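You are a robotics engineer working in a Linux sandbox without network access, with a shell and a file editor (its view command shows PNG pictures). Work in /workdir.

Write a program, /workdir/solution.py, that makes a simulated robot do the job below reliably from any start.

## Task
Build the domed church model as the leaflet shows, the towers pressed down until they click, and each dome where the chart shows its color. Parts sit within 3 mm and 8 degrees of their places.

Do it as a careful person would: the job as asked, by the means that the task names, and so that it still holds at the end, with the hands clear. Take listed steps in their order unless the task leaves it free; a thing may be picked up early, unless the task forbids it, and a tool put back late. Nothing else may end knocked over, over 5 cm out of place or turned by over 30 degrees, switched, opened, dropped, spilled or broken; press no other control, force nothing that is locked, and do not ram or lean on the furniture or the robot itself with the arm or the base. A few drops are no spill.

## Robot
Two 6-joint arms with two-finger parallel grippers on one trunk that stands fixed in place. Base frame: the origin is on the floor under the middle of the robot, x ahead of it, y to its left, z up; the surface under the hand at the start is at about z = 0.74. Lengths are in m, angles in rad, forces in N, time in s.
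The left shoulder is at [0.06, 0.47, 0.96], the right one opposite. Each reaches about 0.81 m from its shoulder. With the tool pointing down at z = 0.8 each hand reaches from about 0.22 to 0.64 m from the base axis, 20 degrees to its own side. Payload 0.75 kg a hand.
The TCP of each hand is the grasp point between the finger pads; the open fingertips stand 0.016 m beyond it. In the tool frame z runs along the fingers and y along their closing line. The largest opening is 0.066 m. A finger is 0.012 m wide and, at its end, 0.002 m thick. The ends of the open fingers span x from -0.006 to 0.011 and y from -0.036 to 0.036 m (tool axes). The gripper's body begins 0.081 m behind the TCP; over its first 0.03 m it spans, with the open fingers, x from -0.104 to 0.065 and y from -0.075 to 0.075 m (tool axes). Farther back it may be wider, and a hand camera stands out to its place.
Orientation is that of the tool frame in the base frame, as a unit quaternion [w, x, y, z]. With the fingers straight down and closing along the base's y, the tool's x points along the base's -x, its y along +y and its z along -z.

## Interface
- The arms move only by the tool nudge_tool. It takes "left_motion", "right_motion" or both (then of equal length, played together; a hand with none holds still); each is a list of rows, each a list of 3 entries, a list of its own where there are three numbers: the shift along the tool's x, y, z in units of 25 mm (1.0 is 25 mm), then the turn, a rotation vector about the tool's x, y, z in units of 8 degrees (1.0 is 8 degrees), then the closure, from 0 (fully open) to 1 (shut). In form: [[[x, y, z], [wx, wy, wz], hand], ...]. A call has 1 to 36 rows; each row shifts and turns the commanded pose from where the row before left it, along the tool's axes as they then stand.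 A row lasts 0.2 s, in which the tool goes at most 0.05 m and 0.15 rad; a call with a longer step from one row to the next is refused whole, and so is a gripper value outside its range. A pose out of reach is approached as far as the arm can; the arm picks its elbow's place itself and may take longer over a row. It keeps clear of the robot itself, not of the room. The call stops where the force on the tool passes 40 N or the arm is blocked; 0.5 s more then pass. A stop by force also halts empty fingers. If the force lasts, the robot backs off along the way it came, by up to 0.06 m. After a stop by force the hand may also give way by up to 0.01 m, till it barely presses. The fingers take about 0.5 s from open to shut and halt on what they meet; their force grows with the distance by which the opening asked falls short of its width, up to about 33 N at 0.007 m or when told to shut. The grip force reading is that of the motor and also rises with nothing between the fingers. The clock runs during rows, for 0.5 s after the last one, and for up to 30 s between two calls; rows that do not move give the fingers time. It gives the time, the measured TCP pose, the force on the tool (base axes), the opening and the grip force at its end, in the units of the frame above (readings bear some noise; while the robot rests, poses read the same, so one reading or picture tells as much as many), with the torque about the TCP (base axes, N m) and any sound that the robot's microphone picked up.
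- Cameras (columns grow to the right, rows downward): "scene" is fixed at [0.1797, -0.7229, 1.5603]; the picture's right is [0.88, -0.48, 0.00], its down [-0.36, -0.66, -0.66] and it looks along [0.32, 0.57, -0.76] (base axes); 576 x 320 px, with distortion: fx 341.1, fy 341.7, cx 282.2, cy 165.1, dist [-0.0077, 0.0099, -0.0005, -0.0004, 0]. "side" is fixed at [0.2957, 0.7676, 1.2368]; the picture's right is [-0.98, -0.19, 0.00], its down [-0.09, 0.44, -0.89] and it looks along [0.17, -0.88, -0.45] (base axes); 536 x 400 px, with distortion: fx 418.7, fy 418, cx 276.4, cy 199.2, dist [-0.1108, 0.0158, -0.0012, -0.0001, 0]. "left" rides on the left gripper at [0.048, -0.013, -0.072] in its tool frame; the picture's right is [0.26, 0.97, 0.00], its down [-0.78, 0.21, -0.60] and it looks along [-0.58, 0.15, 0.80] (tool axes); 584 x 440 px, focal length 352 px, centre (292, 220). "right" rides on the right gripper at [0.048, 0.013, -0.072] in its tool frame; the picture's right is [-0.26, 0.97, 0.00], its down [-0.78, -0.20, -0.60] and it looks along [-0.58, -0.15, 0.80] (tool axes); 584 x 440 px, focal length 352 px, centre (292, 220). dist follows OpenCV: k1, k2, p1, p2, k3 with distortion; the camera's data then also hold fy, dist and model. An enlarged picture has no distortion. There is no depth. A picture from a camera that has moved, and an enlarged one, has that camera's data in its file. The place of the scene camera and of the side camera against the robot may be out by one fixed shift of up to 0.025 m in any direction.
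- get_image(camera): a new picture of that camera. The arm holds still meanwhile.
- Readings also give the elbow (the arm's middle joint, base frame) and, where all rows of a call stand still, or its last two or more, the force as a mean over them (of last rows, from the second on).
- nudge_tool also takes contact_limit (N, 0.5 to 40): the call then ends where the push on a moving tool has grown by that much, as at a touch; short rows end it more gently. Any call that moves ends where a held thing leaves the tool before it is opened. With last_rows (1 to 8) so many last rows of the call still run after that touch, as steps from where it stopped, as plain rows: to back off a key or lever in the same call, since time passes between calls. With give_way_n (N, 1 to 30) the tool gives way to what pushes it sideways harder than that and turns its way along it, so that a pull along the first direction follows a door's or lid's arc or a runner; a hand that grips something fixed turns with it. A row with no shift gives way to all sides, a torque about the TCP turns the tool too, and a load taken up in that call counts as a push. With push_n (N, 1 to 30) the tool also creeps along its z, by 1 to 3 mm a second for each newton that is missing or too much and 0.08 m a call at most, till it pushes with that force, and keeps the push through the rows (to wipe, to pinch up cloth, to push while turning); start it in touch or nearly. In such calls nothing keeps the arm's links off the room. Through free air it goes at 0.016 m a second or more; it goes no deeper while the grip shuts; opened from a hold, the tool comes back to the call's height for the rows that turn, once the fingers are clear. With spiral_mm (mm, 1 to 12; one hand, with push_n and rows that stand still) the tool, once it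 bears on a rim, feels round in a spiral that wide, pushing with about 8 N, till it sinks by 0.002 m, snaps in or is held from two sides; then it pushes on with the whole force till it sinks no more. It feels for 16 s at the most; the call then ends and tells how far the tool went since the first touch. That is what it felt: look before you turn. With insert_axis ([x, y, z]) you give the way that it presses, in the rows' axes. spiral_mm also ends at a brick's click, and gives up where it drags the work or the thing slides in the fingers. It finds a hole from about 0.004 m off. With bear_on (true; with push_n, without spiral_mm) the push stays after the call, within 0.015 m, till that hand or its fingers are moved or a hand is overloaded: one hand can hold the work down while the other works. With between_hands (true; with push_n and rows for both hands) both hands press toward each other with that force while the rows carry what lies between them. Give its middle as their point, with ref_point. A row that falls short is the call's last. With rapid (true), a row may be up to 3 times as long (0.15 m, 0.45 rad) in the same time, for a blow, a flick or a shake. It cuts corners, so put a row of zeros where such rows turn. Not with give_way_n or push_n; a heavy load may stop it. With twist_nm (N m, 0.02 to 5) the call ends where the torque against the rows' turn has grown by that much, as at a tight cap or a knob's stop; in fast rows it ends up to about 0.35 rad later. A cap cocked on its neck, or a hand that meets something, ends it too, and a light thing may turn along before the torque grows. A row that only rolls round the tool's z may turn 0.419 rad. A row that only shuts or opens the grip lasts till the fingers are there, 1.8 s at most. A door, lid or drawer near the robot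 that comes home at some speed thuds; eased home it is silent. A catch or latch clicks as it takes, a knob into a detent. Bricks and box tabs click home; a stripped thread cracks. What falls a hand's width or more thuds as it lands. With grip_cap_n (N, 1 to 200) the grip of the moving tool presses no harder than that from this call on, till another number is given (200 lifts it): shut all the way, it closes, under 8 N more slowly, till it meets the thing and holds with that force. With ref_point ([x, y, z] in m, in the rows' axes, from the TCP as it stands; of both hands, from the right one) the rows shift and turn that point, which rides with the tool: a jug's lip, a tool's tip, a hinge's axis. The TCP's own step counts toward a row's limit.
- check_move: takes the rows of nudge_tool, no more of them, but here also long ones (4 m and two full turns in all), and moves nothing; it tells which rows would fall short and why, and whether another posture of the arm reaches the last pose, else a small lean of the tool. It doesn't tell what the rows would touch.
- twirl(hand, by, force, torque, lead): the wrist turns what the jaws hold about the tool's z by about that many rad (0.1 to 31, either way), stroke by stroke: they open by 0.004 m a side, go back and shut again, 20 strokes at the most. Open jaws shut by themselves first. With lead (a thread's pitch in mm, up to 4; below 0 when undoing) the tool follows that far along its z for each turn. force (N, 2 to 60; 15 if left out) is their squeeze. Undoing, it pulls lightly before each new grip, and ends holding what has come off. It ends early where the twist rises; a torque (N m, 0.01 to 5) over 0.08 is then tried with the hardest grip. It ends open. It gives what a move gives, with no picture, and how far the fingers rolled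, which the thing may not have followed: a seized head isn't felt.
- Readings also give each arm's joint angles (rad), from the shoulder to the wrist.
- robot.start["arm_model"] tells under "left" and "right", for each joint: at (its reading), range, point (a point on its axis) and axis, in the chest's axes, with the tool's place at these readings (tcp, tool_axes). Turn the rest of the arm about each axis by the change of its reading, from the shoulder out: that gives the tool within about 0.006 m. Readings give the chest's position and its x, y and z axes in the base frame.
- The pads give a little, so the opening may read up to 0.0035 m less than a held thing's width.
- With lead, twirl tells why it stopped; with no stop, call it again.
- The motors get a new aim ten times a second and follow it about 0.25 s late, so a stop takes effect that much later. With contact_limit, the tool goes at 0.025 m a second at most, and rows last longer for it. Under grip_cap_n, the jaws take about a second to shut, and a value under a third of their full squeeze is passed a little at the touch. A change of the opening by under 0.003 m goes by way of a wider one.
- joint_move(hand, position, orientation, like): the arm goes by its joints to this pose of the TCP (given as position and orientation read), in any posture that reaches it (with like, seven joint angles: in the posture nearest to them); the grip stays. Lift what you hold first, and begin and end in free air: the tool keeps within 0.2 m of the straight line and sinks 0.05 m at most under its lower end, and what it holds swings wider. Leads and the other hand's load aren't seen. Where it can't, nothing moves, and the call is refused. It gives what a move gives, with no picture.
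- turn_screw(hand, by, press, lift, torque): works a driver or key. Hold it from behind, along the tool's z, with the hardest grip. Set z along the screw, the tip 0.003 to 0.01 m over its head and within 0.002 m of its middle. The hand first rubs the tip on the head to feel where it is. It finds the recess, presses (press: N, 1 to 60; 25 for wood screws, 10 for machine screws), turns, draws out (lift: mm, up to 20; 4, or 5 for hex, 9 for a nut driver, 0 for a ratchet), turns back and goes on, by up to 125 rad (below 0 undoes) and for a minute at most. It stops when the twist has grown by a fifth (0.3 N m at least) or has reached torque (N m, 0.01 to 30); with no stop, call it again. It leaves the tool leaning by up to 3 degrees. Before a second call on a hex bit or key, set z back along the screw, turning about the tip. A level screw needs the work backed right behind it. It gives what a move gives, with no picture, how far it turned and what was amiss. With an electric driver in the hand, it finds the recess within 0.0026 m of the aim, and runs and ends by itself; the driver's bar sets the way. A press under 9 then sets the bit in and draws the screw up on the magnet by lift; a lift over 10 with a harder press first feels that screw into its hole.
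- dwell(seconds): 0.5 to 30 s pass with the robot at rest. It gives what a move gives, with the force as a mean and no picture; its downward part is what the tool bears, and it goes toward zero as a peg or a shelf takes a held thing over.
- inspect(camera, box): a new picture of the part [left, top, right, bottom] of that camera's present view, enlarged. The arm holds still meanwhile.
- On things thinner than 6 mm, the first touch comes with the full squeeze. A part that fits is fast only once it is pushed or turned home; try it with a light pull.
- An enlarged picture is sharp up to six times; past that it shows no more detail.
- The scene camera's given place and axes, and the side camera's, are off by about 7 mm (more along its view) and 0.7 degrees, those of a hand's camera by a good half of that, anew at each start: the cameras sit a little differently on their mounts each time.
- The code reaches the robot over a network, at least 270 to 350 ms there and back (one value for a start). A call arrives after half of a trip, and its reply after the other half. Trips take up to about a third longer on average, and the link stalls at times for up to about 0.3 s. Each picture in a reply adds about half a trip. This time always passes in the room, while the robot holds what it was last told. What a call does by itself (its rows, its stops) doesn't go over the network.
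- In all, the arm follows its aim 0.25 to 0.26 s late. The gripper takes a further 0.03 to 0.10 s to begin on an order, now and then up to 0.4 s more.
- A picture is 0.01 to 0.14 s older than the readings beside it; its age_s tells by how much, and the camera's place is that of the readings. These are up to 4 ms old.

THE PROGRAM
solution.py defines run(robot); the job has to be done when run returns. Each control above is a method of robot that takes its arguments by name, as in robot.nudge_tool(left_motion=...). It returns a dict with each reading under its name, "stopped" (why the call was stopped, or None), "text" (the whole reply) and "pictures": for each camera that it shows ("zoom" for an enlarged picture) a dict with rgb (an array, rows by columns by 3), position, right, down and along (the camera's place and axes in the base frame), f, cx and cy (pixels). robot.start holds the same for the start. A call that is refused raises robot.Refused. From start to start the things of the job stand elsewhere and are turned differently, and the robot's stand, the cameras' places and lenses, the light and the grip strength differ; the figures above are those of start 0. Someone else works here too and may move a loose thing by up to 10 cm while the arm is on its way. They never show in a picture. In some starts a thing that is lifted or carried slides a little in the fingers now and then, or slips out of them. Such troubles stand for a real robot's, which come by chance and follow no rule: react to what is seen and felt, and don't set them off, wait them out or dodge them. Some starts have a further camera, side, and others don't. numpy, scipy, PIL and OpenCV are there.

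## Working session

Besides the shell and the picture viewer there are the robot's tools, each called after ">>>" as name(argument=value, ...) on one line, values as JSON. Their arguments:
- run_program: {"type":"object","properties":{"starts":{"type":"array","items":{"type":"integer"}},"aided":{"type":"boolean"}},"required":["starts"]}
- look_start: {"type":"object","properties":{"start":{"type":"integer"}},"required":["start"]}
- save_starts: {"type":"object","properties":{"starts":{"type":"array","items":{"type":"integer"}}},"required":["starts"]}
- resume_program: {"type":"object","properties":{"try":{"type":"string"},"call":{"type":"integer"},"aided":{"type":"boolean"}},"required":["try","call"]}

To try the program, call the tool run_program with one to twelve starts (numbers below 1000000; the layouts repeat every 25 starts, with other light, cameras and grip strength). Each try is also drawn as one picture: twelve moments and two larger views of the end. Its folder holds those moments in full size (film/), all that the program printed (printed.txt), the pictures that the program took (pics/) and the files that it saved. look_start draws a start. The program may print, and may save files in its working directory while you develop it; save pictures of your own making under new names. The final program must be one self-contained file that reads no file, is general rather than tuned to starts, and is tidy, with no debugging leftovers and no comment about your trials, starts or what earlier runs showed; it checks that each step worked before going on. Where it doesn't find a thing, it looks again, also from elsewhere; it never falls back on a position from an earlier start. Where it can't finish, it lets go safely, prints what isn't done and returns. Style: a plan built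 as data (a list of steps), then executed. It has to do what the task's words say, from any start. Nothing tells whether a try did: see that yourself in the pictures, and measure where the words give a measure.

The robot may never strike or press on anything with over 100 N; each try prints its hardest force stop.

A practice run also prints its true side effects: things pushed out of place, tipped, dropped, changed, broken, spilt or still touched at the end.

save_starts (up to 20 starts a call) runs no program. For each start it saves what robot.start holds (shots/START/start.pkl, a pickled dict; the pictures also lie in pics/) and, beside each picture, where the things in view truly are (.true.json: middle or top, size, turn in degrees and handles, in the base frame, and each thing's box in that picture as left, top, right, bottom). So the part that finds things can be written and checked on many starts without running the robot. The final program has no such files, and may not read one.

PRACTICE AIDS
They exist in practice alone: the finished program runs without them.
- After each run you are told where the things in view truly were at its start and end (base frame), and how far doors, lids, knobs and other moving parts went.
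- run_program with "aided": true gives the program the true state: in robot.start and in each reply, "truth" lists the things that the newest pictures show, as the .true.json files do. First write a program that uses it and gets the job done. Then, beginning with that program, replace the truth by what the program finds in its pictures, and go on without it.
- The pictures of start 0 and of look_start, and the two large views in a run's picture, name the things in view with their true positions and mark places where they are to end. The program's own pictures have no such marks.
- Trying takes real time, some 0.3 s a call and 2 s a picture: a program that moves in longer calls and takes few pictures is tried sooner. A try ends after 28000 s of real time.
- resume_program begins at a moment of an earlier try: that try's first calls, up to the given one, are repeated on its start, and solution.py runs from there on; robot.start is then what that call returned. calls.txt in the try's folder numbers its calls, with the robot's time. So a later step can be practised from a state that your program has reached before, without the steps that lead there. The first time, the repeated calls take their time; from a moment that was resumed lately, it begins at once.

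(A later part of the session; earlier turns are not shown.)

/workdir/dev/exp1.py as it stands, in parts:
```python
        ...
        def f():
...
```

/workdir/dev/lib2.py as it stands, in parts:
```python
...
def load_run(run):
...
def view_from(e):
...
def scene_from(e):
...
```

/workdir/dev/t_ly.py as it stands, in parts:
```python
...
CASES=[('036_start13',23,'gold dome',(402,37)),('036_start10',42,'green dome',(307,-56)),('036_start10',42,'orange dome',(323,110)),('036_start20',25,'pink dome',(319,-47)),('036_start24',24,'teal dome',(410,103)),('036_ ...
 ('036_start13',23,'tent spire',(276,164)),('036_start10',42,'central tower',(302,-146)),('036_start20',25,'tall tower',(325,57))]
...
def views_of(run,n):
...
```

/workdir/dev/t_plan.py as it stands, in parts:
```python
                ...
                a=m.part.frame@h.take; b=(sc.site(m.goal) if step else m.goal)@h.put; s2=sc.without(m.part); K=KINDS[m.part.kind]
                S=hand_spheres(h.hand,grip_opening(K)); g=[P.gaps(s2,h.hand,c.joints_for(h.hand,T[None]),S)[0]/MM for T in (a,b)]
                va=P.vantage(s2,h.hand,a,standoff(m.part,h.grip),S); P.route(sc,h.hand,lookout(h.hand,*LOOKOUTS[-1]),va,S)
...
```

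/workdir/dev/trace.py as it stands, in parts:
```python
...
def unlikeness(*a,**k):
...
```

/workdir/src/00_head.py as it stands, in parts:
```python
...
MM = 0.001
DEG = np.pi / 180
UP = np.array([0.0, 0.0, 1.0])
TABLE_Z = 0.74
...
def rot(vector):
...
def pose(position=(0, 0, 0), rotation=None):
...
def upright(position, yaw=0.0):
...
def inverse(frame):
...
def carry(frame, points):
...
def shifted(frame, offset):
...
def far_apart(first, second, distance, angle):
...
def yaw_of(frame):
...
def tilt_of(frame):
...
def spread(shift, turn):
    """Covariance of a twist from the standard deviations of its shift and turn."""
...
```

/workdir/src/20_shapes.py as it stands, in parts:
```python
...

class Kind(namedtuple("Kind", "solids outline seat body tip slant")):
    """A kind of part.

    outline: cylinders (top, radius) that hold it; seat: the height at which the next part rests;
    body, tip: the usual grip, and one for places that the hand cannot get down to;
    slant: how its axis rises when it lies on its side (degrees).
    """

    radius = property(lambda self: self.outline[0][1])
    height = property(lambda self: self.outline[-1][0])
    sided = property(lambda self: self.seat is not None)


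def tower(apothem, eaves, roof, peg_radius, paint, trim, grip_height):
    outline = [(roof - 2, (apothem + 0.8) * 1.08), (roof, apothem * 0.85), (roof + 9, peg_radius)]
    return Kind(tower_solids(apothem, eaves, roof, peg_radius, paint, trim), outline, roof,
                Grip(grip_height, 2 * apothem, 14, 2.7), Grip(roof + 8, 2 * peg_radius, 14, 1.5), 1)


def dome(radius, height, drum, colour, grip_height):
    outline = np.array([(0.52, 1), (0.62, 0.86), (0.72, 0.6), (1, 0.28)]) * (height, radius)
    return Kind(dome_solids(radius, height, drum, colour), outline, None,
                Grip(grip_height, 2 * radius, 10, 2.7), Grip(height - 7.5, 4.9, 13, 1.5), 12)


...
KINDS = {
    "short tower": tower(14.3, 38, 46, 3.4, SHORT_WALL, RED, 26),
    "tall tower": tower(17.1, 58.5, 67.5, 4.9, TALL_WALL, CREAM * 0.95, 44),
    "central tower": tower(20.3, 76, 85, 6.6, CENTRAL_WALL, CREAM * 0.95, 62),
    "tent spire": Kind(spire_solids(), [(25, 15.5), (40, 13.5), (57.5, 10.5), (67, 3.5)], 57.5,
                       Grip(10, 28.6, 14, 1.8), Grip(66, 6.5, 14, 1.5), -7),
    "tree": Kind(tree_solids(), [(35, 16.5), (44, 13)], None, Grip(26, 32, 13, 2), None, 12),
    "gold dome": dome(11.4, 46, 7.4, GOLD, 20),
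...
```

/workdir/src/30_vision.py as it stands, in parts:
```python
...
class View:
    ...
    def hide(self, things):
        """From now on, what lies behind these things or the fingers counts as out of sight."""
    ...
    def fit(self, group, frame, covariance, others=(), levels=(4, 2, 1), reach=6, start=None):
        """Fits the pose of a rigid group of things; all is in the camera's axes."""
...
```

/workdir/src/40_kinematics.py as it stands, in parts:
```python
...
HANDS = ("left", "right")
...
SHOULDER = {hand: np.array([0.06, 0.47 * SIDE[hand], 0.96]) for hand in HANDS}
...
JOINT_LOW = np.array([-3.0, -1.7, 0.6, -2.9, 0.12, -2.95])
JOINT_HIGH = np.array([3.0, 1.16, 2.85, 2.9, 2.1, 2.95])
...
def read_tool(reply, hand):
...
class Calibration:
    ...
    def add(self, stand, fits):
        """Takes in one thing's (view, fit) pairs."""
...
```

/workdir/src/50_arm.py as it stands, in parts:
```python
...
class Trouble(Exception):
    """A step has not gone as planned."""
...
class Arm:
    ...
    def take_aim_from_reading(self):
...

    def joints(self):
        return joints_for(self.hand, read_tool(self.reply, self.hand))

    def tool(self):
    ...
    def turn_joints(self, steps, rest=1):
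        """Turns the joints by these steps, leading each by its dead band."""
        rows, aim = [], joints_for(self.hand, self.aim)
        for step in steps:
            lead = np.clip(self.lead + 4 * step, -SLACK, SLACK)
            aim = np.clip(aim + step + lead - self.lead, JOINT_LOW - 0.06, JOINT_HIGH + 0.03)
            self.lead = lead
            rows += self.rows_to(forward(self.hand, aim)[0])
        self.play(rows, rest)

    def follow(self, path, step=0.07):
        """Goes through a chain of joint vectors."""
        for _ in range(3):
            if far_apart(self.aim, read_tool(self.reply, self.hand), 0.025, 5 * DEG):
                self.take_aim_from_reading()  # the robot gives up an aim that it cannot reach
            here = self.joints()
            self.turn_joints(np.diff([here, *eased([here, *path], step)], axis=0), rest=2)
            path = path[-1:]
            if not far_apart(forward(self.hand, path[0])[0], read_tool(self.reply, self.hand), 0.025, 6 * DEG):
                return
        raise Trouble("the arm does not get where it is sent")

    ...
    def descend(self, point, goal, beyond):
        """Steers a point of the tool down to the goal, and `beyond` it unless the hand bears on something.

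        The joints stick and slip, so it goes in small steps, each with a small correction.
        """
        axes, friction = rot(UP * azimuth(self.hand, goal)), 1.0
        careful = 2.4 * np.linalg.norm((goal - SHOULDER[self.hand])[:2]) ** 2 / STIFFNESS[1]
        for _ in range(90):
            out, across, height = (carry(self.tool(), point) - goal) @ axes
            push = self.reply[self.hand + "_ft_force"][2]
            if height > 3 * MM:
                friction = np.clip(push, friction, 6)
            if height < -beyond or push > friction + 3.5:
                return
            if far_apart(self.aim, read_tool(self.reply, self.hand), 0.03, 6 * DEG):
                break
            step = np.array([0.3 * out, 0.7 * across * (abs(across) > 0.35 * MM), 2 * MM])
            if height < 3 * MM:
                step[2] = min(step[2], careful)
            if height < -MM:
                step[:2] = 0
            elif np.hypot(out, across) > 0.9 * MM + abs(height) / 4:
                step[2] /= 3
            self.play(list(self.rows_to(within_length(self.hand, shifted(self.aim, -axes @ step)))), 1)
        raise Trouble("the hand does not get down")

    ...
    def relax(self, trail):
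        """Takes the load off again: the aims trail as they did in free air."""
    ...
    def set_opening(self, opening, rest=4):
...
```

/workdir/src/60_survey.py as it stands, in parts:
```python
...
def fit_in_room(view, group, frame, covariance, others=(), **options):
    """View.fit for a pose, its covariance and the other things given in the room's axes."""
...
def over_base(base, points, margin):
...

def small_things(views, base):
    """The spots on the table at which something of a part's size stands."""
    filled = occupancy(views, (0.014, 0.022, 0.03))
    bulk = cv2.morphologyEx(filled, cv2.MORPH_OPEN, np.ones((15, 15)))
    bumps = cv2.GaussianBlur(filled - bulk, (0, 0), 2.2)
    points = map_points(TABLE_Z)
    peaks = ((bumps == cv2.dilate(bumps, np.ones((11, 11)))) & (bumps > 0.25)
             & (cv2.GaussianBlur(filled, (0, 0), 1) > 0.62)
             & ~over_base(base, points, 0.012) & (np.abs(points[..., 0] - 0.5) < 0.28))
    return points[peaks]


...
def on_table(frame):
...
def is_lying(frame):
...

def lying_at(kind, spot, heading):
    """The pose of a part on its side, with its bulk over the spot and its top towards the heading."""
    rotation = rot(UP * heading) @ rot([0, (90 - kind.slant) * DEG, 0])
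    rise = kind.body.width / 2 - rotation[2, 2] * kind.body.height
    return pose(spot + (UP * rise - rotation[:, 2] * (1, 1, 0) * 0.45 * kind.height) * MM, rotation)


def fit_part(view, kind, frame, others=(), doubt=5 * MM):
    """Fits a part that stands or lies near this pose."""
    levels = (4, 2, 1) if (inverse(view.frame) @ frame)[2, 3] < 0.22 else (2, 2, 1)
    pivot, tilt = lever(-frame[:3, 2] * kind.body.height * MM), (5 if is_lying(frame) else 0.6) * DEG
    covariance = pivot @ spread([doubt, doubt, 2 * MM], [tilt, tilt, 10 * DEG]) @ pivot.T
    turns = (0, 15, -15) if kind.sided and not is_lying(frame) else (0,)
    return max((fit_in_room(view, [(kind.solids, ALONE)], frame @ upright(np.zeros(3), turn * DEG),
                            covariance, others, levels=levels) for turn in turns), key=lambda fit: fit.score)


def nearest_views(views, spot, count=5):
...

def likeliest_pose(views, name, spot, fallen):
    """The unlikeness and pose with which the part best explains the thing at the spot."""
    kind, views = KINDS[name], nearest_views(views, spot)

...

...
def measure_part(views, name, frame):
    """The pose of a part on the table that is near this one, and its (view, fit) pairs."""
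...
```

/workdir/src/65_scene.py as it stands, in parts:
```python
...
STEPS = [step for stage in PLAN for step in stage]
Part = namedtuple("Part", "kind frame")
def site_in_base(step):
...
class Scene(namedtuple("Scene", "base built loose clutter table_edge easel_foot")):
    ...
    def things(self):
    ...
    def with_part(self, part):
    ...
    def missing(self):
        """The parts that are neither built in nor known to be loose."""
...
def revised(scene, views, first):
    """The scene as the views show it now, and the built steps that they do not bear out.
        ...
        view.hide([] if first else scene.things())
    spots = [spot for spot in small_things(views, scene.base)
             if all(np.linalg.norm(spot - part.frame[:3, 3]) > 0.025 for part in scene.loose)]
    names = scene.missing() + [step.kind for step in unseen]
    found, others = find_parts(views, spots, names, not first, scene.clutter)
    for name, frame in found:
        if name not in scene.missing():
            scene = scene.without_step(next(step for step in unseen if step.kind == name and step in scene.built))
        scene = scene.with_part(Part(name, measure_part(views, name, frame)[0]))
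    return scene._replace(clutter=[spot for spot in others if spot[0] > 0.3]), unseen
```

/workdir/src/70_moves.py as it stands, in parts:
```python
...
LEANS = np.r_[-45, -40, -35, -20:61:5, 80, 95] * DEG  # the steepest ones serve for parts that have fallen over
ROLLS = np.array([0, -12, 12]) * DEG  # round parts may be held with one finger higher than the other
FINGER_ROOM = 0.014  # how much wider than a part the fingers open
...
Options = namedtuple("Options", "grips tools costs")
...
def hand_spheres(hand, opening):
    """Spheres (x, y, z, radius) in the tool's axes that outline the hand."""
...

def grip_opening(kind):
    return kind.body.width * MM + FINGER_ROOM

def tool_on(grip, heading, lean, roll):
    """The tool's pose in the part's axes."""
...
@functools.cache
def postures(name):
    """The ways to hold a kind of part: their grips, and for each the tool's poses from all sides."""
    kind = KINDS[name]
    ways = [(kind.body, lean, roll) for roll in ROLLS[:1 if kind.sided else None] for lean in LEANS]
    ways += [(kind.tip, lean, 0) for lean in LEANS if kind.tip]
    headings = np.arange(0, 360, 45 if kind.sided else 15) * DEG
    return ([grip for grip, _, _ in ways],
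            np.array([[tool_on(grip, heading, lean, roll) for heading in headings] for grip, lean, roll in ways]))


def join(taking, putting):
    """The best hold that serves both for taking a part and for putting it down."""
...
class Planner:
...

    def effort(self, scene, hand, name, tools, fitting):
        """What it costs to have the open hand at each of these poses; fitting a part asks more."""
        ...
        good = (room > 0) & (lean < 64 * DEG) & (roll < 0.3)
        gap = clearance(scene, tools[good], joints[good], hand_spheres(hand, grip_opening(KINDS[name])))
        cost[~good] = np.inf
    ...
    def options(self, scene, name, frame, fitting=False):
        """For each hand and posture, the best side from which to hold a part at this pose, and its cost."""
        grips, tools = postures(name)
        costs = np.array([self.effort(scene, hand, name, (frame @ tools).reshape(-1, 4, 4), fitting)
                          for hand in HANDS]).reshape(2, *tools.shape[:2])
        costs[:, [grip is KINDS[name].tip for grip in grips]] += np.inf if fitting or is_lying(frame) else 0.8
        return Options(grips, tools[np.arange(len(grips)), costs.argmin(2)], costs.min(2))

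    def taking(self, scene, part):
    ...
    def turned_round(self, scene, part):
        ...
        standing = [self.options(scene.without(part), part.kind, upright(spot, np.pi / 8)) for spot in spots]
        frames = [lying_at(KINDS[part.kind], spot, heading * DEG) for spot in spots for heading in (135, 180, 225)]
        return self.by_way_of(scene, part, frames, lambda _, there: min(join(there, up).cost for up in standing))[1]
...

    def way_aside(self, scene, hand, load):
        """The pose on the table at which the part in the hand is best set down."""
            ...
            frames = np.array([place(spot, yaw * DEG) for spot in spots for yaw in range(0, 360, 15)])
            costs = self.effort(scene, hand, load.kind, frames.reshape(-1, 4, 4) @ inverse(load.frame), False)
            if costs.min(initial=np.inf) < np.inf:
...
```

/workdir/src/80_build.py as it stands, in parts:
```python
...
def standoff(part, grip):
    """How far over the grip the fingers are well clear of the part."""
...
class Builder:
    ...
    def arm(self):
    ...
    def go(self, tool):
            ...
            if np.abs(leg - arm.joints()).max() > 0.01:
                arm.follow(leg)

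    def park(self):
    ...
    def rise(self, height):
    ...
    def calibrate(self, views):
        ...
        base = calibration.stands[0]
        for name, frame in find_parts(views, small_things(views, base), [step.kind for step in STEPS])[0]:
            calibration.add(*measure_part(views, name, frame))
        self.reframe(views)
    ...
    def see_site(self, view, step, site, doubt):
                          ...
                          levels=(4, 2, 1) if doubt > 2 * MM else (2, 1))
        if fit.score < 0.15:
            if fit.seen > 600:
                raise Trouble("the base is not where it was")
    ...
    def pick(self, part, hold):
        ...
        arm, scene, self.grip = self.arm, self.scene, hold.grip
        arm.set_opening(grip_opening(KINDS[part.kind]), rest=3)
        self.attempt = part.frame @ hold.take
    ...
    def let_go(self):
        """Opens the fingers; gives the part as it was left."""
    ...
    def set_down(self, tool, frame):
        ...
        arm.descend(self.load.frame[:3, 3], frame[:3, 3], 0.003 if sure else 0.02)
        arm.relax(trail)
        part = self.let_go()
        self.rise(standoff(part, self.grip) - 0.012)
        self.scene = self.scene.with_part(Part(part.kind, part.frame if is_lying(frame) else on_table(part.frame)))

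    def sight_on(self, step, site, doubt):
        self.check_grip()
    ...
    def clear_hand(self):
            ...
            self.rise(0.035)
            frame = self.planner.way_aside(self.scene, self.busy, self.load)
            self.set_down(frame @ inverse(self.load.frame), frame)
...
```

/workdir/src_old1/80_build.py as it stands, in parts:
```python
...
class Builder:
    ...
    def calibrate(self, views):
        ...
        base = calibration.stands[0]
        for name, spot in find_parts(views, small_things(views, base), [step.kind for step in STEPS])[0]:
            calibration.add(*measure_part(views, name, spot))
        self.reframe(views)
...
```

View /workdir/pics/m.png

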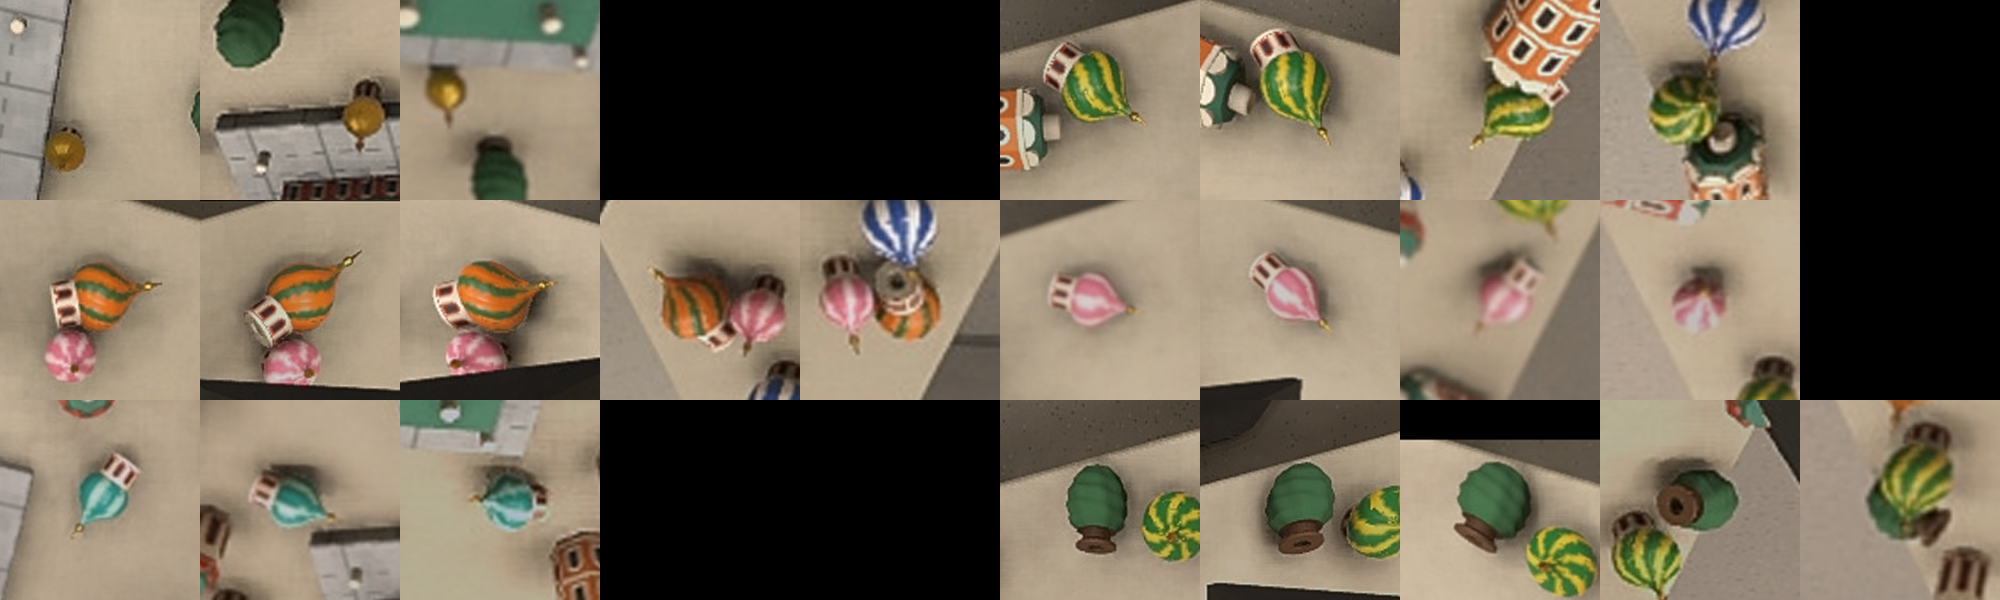

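```bash
cd /workdir; cat > dev/t_ly2.py <<'EOF'
__name__='x'; exec(open('/workdir/dev/t_ly.py').read())
def lying2(kind,spot,heading,slant): return lying_at(kind._replace(slant=slant),spot,heading)
UPR=[('036_start10',42,'blue dome',None),('036_start10',42,'pink dome',None),('036_start10',42,'gold dome',None),('036_start10',42,'tree',None),('036_start24',24,'green dome',None),('036_start24',24,'purple dome',None),('036_start24',24,'yellow dome',None),('036_start20',25,'orange dome',None),('036_start20',25,'red dome',None)]
for run,n,name,xy in CASES+UPR:
    V,sc=views_of(run,n); L,_=load_run(run); K=KINDS[name]
    if xy is None: xy=[p for p in sc.loose if p.kind==name][0].frame[:2,3]/MM; lab='UP '
    else: lab='LIE'
    sc=sc._replace(loose=tuple(p for p in sc.loose if np.linalg.norm(p.frame[:2,3]/MM-xy)>25 and p.kind!=name))
    for v in V: v.hide(sc.things())
    S=small_things(V,sc.base); d=np.linalg.norm(S[:,:2]/MM-xy,axis=1); spot=S[d.argmin()]
    N=nearest_views(V,spot); others=sc.things(); t=time.time()
    def rate(F,views,play): return np.mean([unlikeness(v,K,F,play=play) for v in views])
    rough=sorted(((rate(lying_at(K,spot,h*DEG),N[:3],4),h) for h in range(0,360,20)))
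    out=[]
    for tag,F in [('up',pose(spot))]+[(h,lying_at(K,spot,h*DEG)) for _,h in rough[:3]]:
        G,fits=measure_part(V,name,F); sc_=np.mean([fit_part(v,K,G,(),1.5*MM).score for v in N])
        out.append('%s u4 %.2f u1 %.2f s %.2f(%d)'%(tag,rate(F,N,4),rate(G,N,1),sc_,len(fits))+(' slant %s'%np.round([90-tilt_of(v.frame@f.frame)/DEG for v,f in fits]) if tag==rough[0][1] and lab=='LIE' else ''))
    print(lab,name,'d%.0f'%d.min(),len(N),' | '.join(out),'%.0fs'%(time.time()-t))
EOF
python dev/t_ly2.py
```

```text
LIE gold dome d183 4 up u4 0.69 u1 0.71 s 0.13(0) | 180 u4 0.70 u1 0.75 s 0.11(0) slant [] | 200 u4 0.71 u1 0.78 s 0.09(0) | 220 u4 0.73 u1 0.79 s 0.07(0) 0s
LIE green dome d7 5 up u4 0.34 u1 0.35 s 0.17(1) | 300 u4 0.40 u1 0.58 s 0.15(1) slant [9.] | 160 u4 0.41 u1 0.44 s 0.11(0) | 40 u4 0.41 u1 0.40 s 0.32(3) 1s
LIE orange dome d4 4 up u4 0.21 u1 0.26 s 0.17(0) | 120 u4 0.25 u1 0.23 s 0.37(3) slant [ 2. -2. 11.] | 240 u4 0.28 u1 0.32 s 0.12(2) | 100 u4 0.24 u1 0.23 s 0.37(3) 1s
LIE pink dome d4 4 up u4 0.38 u1 0.43 s 0.19(1) | 60 u4 0.38 u1 0.37 s 0.31(3) slant [21. 20.  2.] | 80 u4 0.40 u1 0.38 s 0.30(3) | 40 u4 0.40 u1 0.39 s 0.31(1) 0s
LIE teal dome d2 3 up u4 0.19 u1 0.19 s 0.25(2) | 340 u4 0.19 u1 0.19 s 0.38(2) slant [18. 26.] | 0 u4 0.20 u1 0.18 s 0.38(1) | 20 u4 0.21 u1 0.18 s 0.39(1) 0s
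LIE tree d9 3 up u4 0.26 u1 0.25 s 0.36(3) | 160 u4 0.16 u1 0.15 s 0.54(4) slant [ 0. 10. -1.  4.] | 140 u4 0.18 u1 0.15 s 0.55(4) | 180 u4 0.19 u1 0.15 s 0.54(3) 0s
LIE tent spire d6 4 up u4 0.52 u1 0.63 s 0.14(0) | 280 u4 0.26 u1 0.24 s 0.63(5) slant [-13.  -4. -16. -13.   2.] | 260 u4 0.34 u1 0.23 s 0.64(3) | 300 u4 0.32 u1 0.23 s 0.64(4) 1s
LIE central tower d25 4 up u4 1.26 u1 1.40 s 0.05(0) | 80 u4 0.36 u1 0.33 s 0.55(5) slant [-1.  0.  1. -3.  2.] | 60 u4 0.54 u1 0.33 s 0.56(4) | 100 u4 0.58 u1 0.33 s 0.56(4) 1s
LIE tall tower d7 5 up u4 1.05 u1 1.28 s 0.05(0) | 340 u4 0.30 u1 0.26 s 0.44(4) slant [ 1.  0. -0. 13.] | 320 u4 0.35 u1 0.26 s 0.43(4) | 0 u4 0.41 u1 0.26 s 0.44(3) 1s
UP  blue dome d1 3 up u4 0.16 u1 0.16 s 0.40(3) | 220 u4 0.20 u1 0.20 s 0.19(0) | 240 u4 0.21 u1 0.21 s 0.18(0) | 340 u4 0.21 u1 0.21 s 0.12(0) 0s
UP  pink dome d23 4 up u4 1.48 u1 1.93 s 0.05(0) | 80 u4 1.45 u1 1.95 s 0.06(0) | 60 u4 1.47 u1 1.95 s 0.04(0) | 240 u4 1.72 u1 2.19 s 0.06(0) 0s
UP  gold dome d1 4 up u4 0.14 u1 0.14 s 0.83(4) | 80 u4 0.22 u1 0.22 s 0.32(3) | 260 u4 0.23 u1 0.23 s 0.32(3) | 220 u4 0.23 u1 0.24 s 0.26(3) 0s
UP  tree d1 5 up u4 0.11 u1 0.11 s 0.79(5) | 280 u4 0.13 u1 0.13 s 0.54(5) | 260 u4 0.13 u1 0.13 s 0.54(5) | 240 u4 0.13 u1 0.13 s 0.57(5) 1s
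UP  green dome d2 5 up u4 0.24 u1 0.24 s 0.39(5) | 180 u4 0.34 u1 0.34 s 0.17(0) | 200 u4 0.35 u1 0.36 s 0.17(0) | 160 u4 0.35 u1 0.36 s 0.16(0) 1s
UP  purple dome d2 5 up u4 0.09 u1 0.08 s 0.55(5) | 180 u4 0.14 u1 0.17 s 0.18(1) | 120 u4 0.15 u1 0.19 s 0.21(1) | 260 u4 0.17 u1 0.17 s 0.17(0) 1s
UP  yellow dome d1 5 up u4 0.10 u1 0.11 s 0.79(5) | 220 u4 0.16 u1 0.16 s 0.44(4) | 200 u4 0.16 u1 0.16 s 0.46(4) | 240 u4 0.16 u1 0.18 s 0.38(4) 0s
UP  orange dome d3 2 up u4 0.07 u1 0.06 s 0.61(2) | 120 u4 0.12 u1 0.13 s 0.31(1) | 100 u4 0.12 u1 0.15 s 0.32(1) | 20 u4 0.13 u1 0.14 s 0.33(1) 0s
UP  red dome d1 4 up u4 0.27 u1 0.27 s 0.26(3) | 320 u4 0.28 u1 0.28 s 0.15(0) | 340 u4 0.28 u1 0.28 s 0.16(0) | 0 u4 0.28 u1 0.28 s 0.17(0) 0s
```

```bash
cd /workdir; cat > dev/t_moved.py <<'EOF'
exec(open('/workdir/dev/lib2.py').read())
rng=np.random.default_rng(0); R=[]
for run in ('033_start1','033_start5','033_start8','033_start11','036_start9','036_start20'):
    L,c=load_run(run)
    for e in L:
        cs=[k for k in e['calls'] if k[0]=='site' and k[3]>0.003]
        if not cs: continue
        _,i,site,doubt,res=cs[0]; step=STEPS[i]; v=view_from(e); sc=scene_from(e)
        load=[k for k in e['calls'] if k[0]=='load'][0]
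        others=[(KINDS[p.kind].solids,p.frame) for p in sc.loose]+[(KINDS[load[1][0]].solids,v.frame@inverse(e['mount'])@load[2])]
        model=[(s,inverse(site_in_base(step))@p) for s,p in sc.model()]
        row=[len(sc.built)]
        for d in (0,.016,.035,.07):
            pr=shifted(site,rot(UP*rng.uniform(0,7))[:,0]*d)
            f=fit_in_room(v,model,pr,spread(doubt,[.3*DEG,.3*DEG,doubt/.2]),others,levels=(4,2,1))
            row+=[f.score,f.seen,np.linalg.norm((v.frame@f.frame-res)[:3,3])/MM]
        R.append(row)
R=np.array(R); print(len(R))
print('true: score pct',np.percentile(R[:,1],[0,3,10,50]),'seen',np.percentile(R[:,2],[0,3,10,50]))
for k,d in enumerate((16,35,70)):
    s,n,e=R[:,4+3*k:7+3*k].T; w=e>2.5
    print(d,'wrong',w.sum(),'score pct',np.percentile(s[w],[50,80,90,97,100]),'seen<600',(n[w]<600).sum(),'high:',[(round(a,2),int(b),int(c)) for a,b,c in zip(s[w],n[w],R[w,0]) if a>.2])
print(sorted((round(a,2),int(b),int(c)) for a,b,c in R[:,[1,2,0]])[:12])
EOF
python dev/t_moved.py; python - <<'EOF'
exec(open('/workdir/dev/lib2.py').read())
L,c=load_run('036_start13')
for n in (39,69): print([(p.kind,(p.frame[:3,3]/MM).round()) for p in scene_from(L[n]).loose if 'gold' in p.kind])
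EOF
```

```text
88
true: score pct [0.345 0.379 0.394 0.472] seen [277.   463.77 773.2  900.  ]
16 wrong 31 score pct [0.083 0.129 0.295 0.535 0.67 ] seen<600 3 high: [(np.float64(0.3), 794, 0), (np.float64(0.52), 746, 0), (np.float64(0.67), 491, 0), (np.float64(0.3), 761, 1), (np.float64(0.28), 377, 0)]
35 wrong 88 score pct [0.02  0.044 0.078 0.113 0.306] seen<600 8 high: [(np.float64(0.28), 436, 0), (np.float64(0.31), 388, 0)]
70 wrong 88 score pct [0.014 0.036 0.06  0.093 0.187] seen<600 8 high: []
[(np.float64(0.35), 644, 1), (np.float64(0.38), 900, 2), (np.float64(0.38), 900, 3), (np.float64(0.38), 900, 14), (np.float64(0.38), 900, 17), (np.float64(0.39), 317, 0), (np.float64(0.39), 900, 2), (np.float64(0.39), 900, 19), (np.float64(0.39), 900, 19), (np.float64(0.39), 900, 19), (np.float64(0.4), 900, 11), (np.float64(0.4), 900, 18)]
[('gold dome', array([435.,  24., 740.]))]
[('gold dome', array([435.,  24., 740.]))]
```

```bash
cd /workdir; cat > /tmp/ed.py <<'EOF'
def sub(path,old,new):
    path='/workdir/src/'+[f for f in __import__('os').listdir('/workdir/src') if f.startswith(path)][0]
    s=open(path).read(); assert old in s,(path,old[:70]); open(path,'w').write(s.replace(old,new,1))
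EOF
python - <<'EOF'
exec(open('/tmp/ed.py').read())
sub('50','''            if far_apart(self.aim, read_tool(self.reply, self.hand), 0.025, 5 * DEG):
                self.take_aim_from_reading()  # the robot gives up an aim that it cannot reach
''','''            if self.lost_aim():
                self.take_aim_from_reading()
''')
sub('50','''            if far_apart(self.aim, read_tool(self.reply, self.hand), 0.03, 6 * DEG):
''','''            if self.lost_aim():
''')
sub('50','path[0])[0], read_tool(self.reply, self.hand), 0.025, 6 * DEG)','path[0])[0], read_tool(self.reply, self.hand), 0.03, 6 * DEG)')
sub('50','''    def joints(self):''','''    def lost_aim(self):
        """Whether the robot has dropped the aim, as it does with one that it cannot reach."""
        return far_apart(self.aim, read_tool(self.reply, self.hand), 0.048, 7 * DEG)

    def joints(self):''')
sub('50','''            aim = np.clip(aim + step + lead - self.lead, JOINT_LOW - 0.06, JOINT_HIGH + 0.03)
''','''            aim = np.clip(aim + step + lead - self.lead,
                          np.minimum(aim, JOINT_LOW - 0.06), np.maximum(aim, JOINT_HIGH + 0.03))
''')
sub('80','''                arm.follow(leg)
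''','''                arm.follow(leg, 0.04 if self.load else 0.07)
''')
sub('80','''        arm.relax(trail)
        part = self.let_go()
        self.rise(standoff(part, self.grip) - 0.012)
        self.scene''','''        arm.relax(trail)
        if sure and (arm.tool() @ self.load.frame - frame)[2, 3] > 0.007:
            raise Trouble(f"the {self.load.kind} does not get down to the table")
        part = self.let_go()
        self.rise(standoff(part, self.grip) - 0.012)
        self.scene''')
sub('80','''        if fit.score < 0.15:
            if fit.seen > 600:''','''        if fit.score < (0.24 if doubt > 2 * MM else 0.15):
            if fit.seen > 250:''')
sub('80','arm.set_opening(grip_opening(KINDS[part.kind]), rest=3)','arm.set_opening(grip_opening(hold.grip), rest=3)')
# shapes
sub('20','outline seat body tip slant"','outline seat body tip slants"')
sub('20','slant: how its axis rises when','slants: how its axis may rise when')
sub('20','2 * peg_radius, 14, 1.5), 1)','2 * peg_radius, 14, 1.5), [1])')
sub('20','4.9, 13, 1.5), 12)','4.9, 13, 1.5), [13, -28])')
sub('20','6.5, 14, 1.5), -7)','6.5, 14, 1.5), [-8, 0])')
sub('20','None, 12),','None, [10]),')
# survey
sub('60','''def lying_at(kind, spot, heading):
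    """The pose of a part on its side, with its bulk over the spot and its top towards the heading."""
    rotation = rot(UP * heading) @ rot([0, (90 - kind.slant) * DEG, 0])
''','''def lying_at(kind, spot, heading, tilt=None):
    """The pose of a part on its side, with its bulk over the spot and its top towards the heading."""
    rotation = rot(UP * heading) @ rot([0, tilt or (90 - kind.slants[0]) * DEG, 0])
''')
sub('60','''    covariance = pivot @ spread([doubt, doubt, 2 * MM], [tilt''','''    covariance = pivot @ spread([doubt, doubt, 1.3 * MM], [tilt''')
s=open('/workdir/src/60_survey.py').read()
a=s.index('def likeliest_pose'); 
s=s[:a]+'''def least_unlikeness(views, name, spot, fallen):
    """How badly the part explains the thing at the spot; if it may have fallen, in its likeliest pose."""
    kind, views = KINDS[name], nearest_views(views, spot)

    def rated(frame, views):
        return np.median([unlikeness(view, kind, frame, play=4 if fallen else 2) for view in views] or 1)

    lying = [lying_at(kind, spot, heading * DEG) for heading in range(0, 360, 20) if fallen]
    lying.sort(key=lambda frame: rated(frame, views[:2]))
    return min(rated(frame, views) for frame in [pose(spot)] + lying[:3])


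def find_parts(views, spots, names, fallen=False, clutter=()):
    """Gives each of the named parts the spot that looks most like it; also the spots left over."""
    looks = {name: [least_unlikeness(views, name, spot, fallen) for spot in spots] for name in set(names)}
    costs = np.full((len(names), len(spots) + len(names)), 0.5)
    for column, spot in enumerate(spots):
        known = any(np.linalg.norm(spot - other) < 0.02 for other in clutter)
        costs[:, column] = [looks[name][column] * (1 + known) for name in names]
    columns = linear_sum_assignment(np.log(costs))[1]
    return ([(name, spots[column]) for name, column in zip(names, columns) if column < len(spots)],
            [spot for column, spot in enumerate(spots) if column not in columns])


def measure_part(views, name, frame):
    """The pose of a part on the table that is near this one, and its (view, fit) pairs."""
    kind = KINDS[name]
    fits = [(view, fit_part(view, kind, frame)) for view in nearest_views(views, frame[:3, 3])]
    fits = [(view, fit) for view, fit in fits if fit.score > 0.25]
    if not fits:
        return frame, []
    frames, weights = np.array([view.frame @ fit.frame for view, fit in fits]), [fit.score ** 2 for _, fit in fits]
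    if is_lying(frame):
        middle = np.median([carry(frame, UP * 0.45 * kind.height * MM) for frame in frames], 0)
        heading = np.arctan2(*(weights @ frames[:, :3, 2])[1::-1])
        return lying_at(kind, np.r_[middle[:2], TABLE_Z], heading, tilt_of(frame)), fits
    yaw = np.angle(weights @ np.exp(8j * np.array([yaw_of(frame) for frame in frames]))) / 8
    return on_table(upright(np.median(frames[:, :3, 3], 0), yaw)), fits


def likeliest_pose(views, name, spot):
    """The pose, standing or lying, in which the edges of the part at this spot fit the views best."""
    kind, near = KINDS[name], nearest_views(views, spot)
    guesses = [pose(spot)] + [lying_at(kind, spot, heading * DEG, (90 - slant) * DEG)
                              for slant in kind.slants for heading in range(0, 360, 30)]
    return max((measure_part(near, name, guess)[0] for guess in guesses),
               key=lambda frame: sum(fit_part(view, kind, frame, doubt=1.5 * MM).score for view in near))


'''
open('/workdir/src/60_survey.py','w').write(s)
sub('60','def small_things(views, base):\n    """The spots on the table at which something of a part\'s size stands."""','def small_things(views, base, margin=0.012):\n    """The spots on the table, this far from the base and in reach, that bear something of a part\'s size."""')
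sub('60','''             & ~over_base(base, points, 0.012) & (np.abs(points[..., 0] - 0.5) < 0.28))
    return points[peaks]''','''             & ~over_base(base, points, margin) & (np.abs(points[..., 0] - 0.5) < 0.28))
    return [spot for spot in points[peaks] if min(np.linalg.norm(spot - SHOULDER[hand]) for hand in HANDS) < 0.81]''')
sub('65','small_things(views, scene.base)\n','small_things(views, scene.base, 0.012 if first else 0.004)\n')
sub('65','''    for name, frame in found:''','''    for name, spot in found:''')
sub('65','''        scene = scene.with_part(Part(name, measure_part(views, name, frame)[0]))''','''        frame = measure_part(views, name, pose(spot))[0] if first else likeliest_pose(views, name, spot)
        scene = scene.with_part(Part(name, frame))''')
sub('80','''        for name, frame in find_parts(views, small_things(views, base), [step.kind for step in STEPS])[0]:
            calibration.add(*measure_part(views, name, frame))''','''        for name, spot in find_parts(views, small_things(views, base), [step.kind for step in STEPS])[0]:
            calibration.add(*measure_part(views, name, pose(spot)))''')
# planner
sub('70','''def grip_opening(kind):
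    return kind.body.width * MM + FINGER_ROOM''','''def grip_opening(grip):
    return grip.width * MM + FINGER_ROOM''')
sub('70','''def postures(name):
    """The ways to hold a kind of part: their grips, and for each the tool's poses from all sides."""
    kind = KINDS[name]
    ways = [(kind.body, lean, roll) for roll in ROLLS[:1 if kind.sided else None] for lean in LEANS]
    ways += [(kind.tip, lean, 0) for lean in LEANS if kind.tip]
    headings = np.arange(0, 360, 45 if kind.sided else 15) * DEG
    return ([grip for grip, _, _ in ways],
            np.array([[tool_on(grip, heading, lean, roll) for heading in headings] for grip, lean, roll in ways]))
''','''def postures(grip, sided):
    """The tool's poses for this grip: for each roll and lean, from all sides."""
    headings, rolls = np.arange(0, 360, 45 if sided else 15) * DEG, [0] if sided or grip.width < 15 else ROLLS
    return np.array([[tool_on(grip, heading, lean, roll) for heading in headings] for roll in rolls for lean in LEANS])
''')
sub('70','def effort(self, scene, hand, name, tools, fitting):','def effort(self, scene, hand, grip, tools, fitting):')
sub('70','hand_spheres(hand, grip_opening(KINDS[name])))','hand_spheres(hand, grip_opening(grip)))')
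sub('70','''        grips, tools = postures(name)
        costs = np.array([self.effort(scene, hand, name, (frame @ tools).reshape(-1, 4, 4), fitting)
                          for hand in HANDS]).reshape(2, *tools.shape[:2])
        costs[:, [grip is KINDS[name].tip for grip in grips]] += np.inf if fitting or is_lying(frame) else 0.8
        return Options(grips, tools[np.arange(len(grips)), costs.argmin(2)], costs.min(2))
''','''        kind, grips, best, least = KINDS[name], [], [], []
        for grip, extra in ((kind.body, 0), (kind.tip, np.inf if fitting else 1.0)):
            if grip:
                tools = postures(grip, kind.sided)
                costs = np.array([self.effort(scene, hand, grip, (frame @ tools).reshape(-1, 4, 4), fitting)
                                  for hand in HANDS]).reshape(2, *tools.shape[:2])
                grips += [grip] * len(tools)
                best.append(tools[np.arange(len(tools)), costs.argmin(2)])
                least.append(costs.min(2) + extra)
        return Options(grips, np.hstack(best), np.hstack(least))
''')
sub('70','def way_aside(self, scene, hand, load):','def way_aside(self, scene, hand, load, grip):')
sub('70','self.effort(scene, hand, load.kind, frames','self.effort(scene, hand, grip, frames')
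sub('70','''        frames = [lying_at(KINDS[part.kind], spot, heading * DEG) for spot in spots for heading in (135, 180, 225)]''','''        frames = [lying_at(KINDS[part.kind], spot, heading * DEG, tilt_of(part.frame))
                  for spot in spots for heading in (135, 180, 225)]''')
sub('80','way_aside(self.scene, self.busy, self.load)','way_aside(self.scene, self.busy, self.load, self.grip)')
EOF
sed -i 's/grip_opening(K))/grip_opening(h.grip))/' dev/t_plan.py
cat > dev/t_ly3.py <<'EOF'
__name__='x'; exec(open('/workdir/dev/t_ly.py').read())
for run,n in (('036_start13',23),('036_start10',42),('036_start20',25),('036_start24',24),('036_start9',31),('036_start9',63)):
    V,sc=views_of(run,n); t=time.time(); s2,un=revised(sc,V,False)
    print(run,'%.0fs'%(time.time()-t),'missing',s2.missing(),[(p.kind,(carry(p.frame,UP*KINDS[p.kind].height/2*MM)/MM).round().tolist(),round(np.arctan2(*p.frame[1::-1,2])/DEG),round(90-tilt_of(p.frame)/DEG)) for p in s2.loose if not any(p is q for q in sc.loose)])
EOF
python dev/t_ly3.py
```

```text
036_start13 6s missing [] [('tent spire', [275.0, 164.0, 751.0], -75, -8), ('gold dome', [434.0, 24.0, 763.0], 0, 90)]
036_start10 15s missing [] [('central tower', [306.0, -126.0, 760.0], 79, 1), ('orange dome', [319.0, 113.0, 759.0], 119, 13), ('green dome', [303.0, -54.0, 759.0], 47, 13)]
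036_start20 9s missing [] [('tall tower', [325.0, 58.0, 757.0], -29, 1), ('pink dome', [318.0, -47.0, 755.0], 66, 13)]
036_start24 5s missing [] [('teal dome', [411.0, 103.0, 755.0], -17, 13), ('tree', [302.0, -126.0, 755.0], 151, 10)]
036_start9 4s missing ['short tower', 'red dome'] []
036_start9 5s missing ['short tower'] [('red dome', [359.0, 743.0, 759.0], -120, 13)]
```

```bash
cd /workdir; ls; ls dev; wc -l src/*; cat dev/build.sh; cat /tmp/ed.py
```

```text
dev
pics
runs
shots
solution.py
src
src_old1
src_old2
src_old3
start0
assign.pkl
base0.py
base_p.pkl
build.sh
cal_009_start0.pkl
cal_009_start5.pkl
cals.pkl
dome_p.pkl
exp1.py
finger_p.pkl
lib.py
lib2.py
mk_scenes.py
mont.py
partobs.py
plot.py
scenes.pkl
scenes25.pkl
see.py
see2.py
shapes.py
short.py
site.pkl
stat.py
survey_only.py
t_g.py
t_h.py
t_h2.py
t_h3.py
t_hand.py
t_k.py
t_keep.py
t_ly.py
t_ly2.py
t_ly3.py
t_moved.py
t_p1.py
t_p2.py
t_p3.py
t_p4.py
t_p5.py
t_p6.py
t_p7.py
t_plan.py
t_q.py
t_q2.py
t_reach.py
t_rev.py
t_s1.py
t_s2.py
t_s3.py
t_shapes.py
t_shapes2.py
t_site.py
t_site2.py
t_tr.py
t_x13.py
top.py
tower_p.pkl
trace.py
x1.py
x10.py
x11.py
x12.py
x13.py
x2.py
x20.py
x3.py
x4.py
x5.py
x6.py
x7.py
x8.py
x9.py
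xarm.py
  102 src/00_head.py
   97 src/10_solids.py
  127 src/20_shapes.py
  215 src/30_vision.py
  194 src/40_kinematics.py
  197 src/50_arm.py
  224 src/60_survey.py
  134 src/65_scene.py
  276 src/70_moves.py
  373 src/80_build.py
 1939 total
#!/bin/bash
# usage: dev/build.sh extra files...
cd /workdir; cat src/*.py "$@" > solution.py; python -c "import ast;ast.parse(open('solution.py').read())"
def sub(path,old,new):
    path='/workdir/src/'+[f for f in __import__('os').listdir('/workdir/src') if f.startswith(path)][0]
    s=open(path).read(); assert old in s,(path,old[:70]); open(path,'w').write(s.replace(old,new,1))
```

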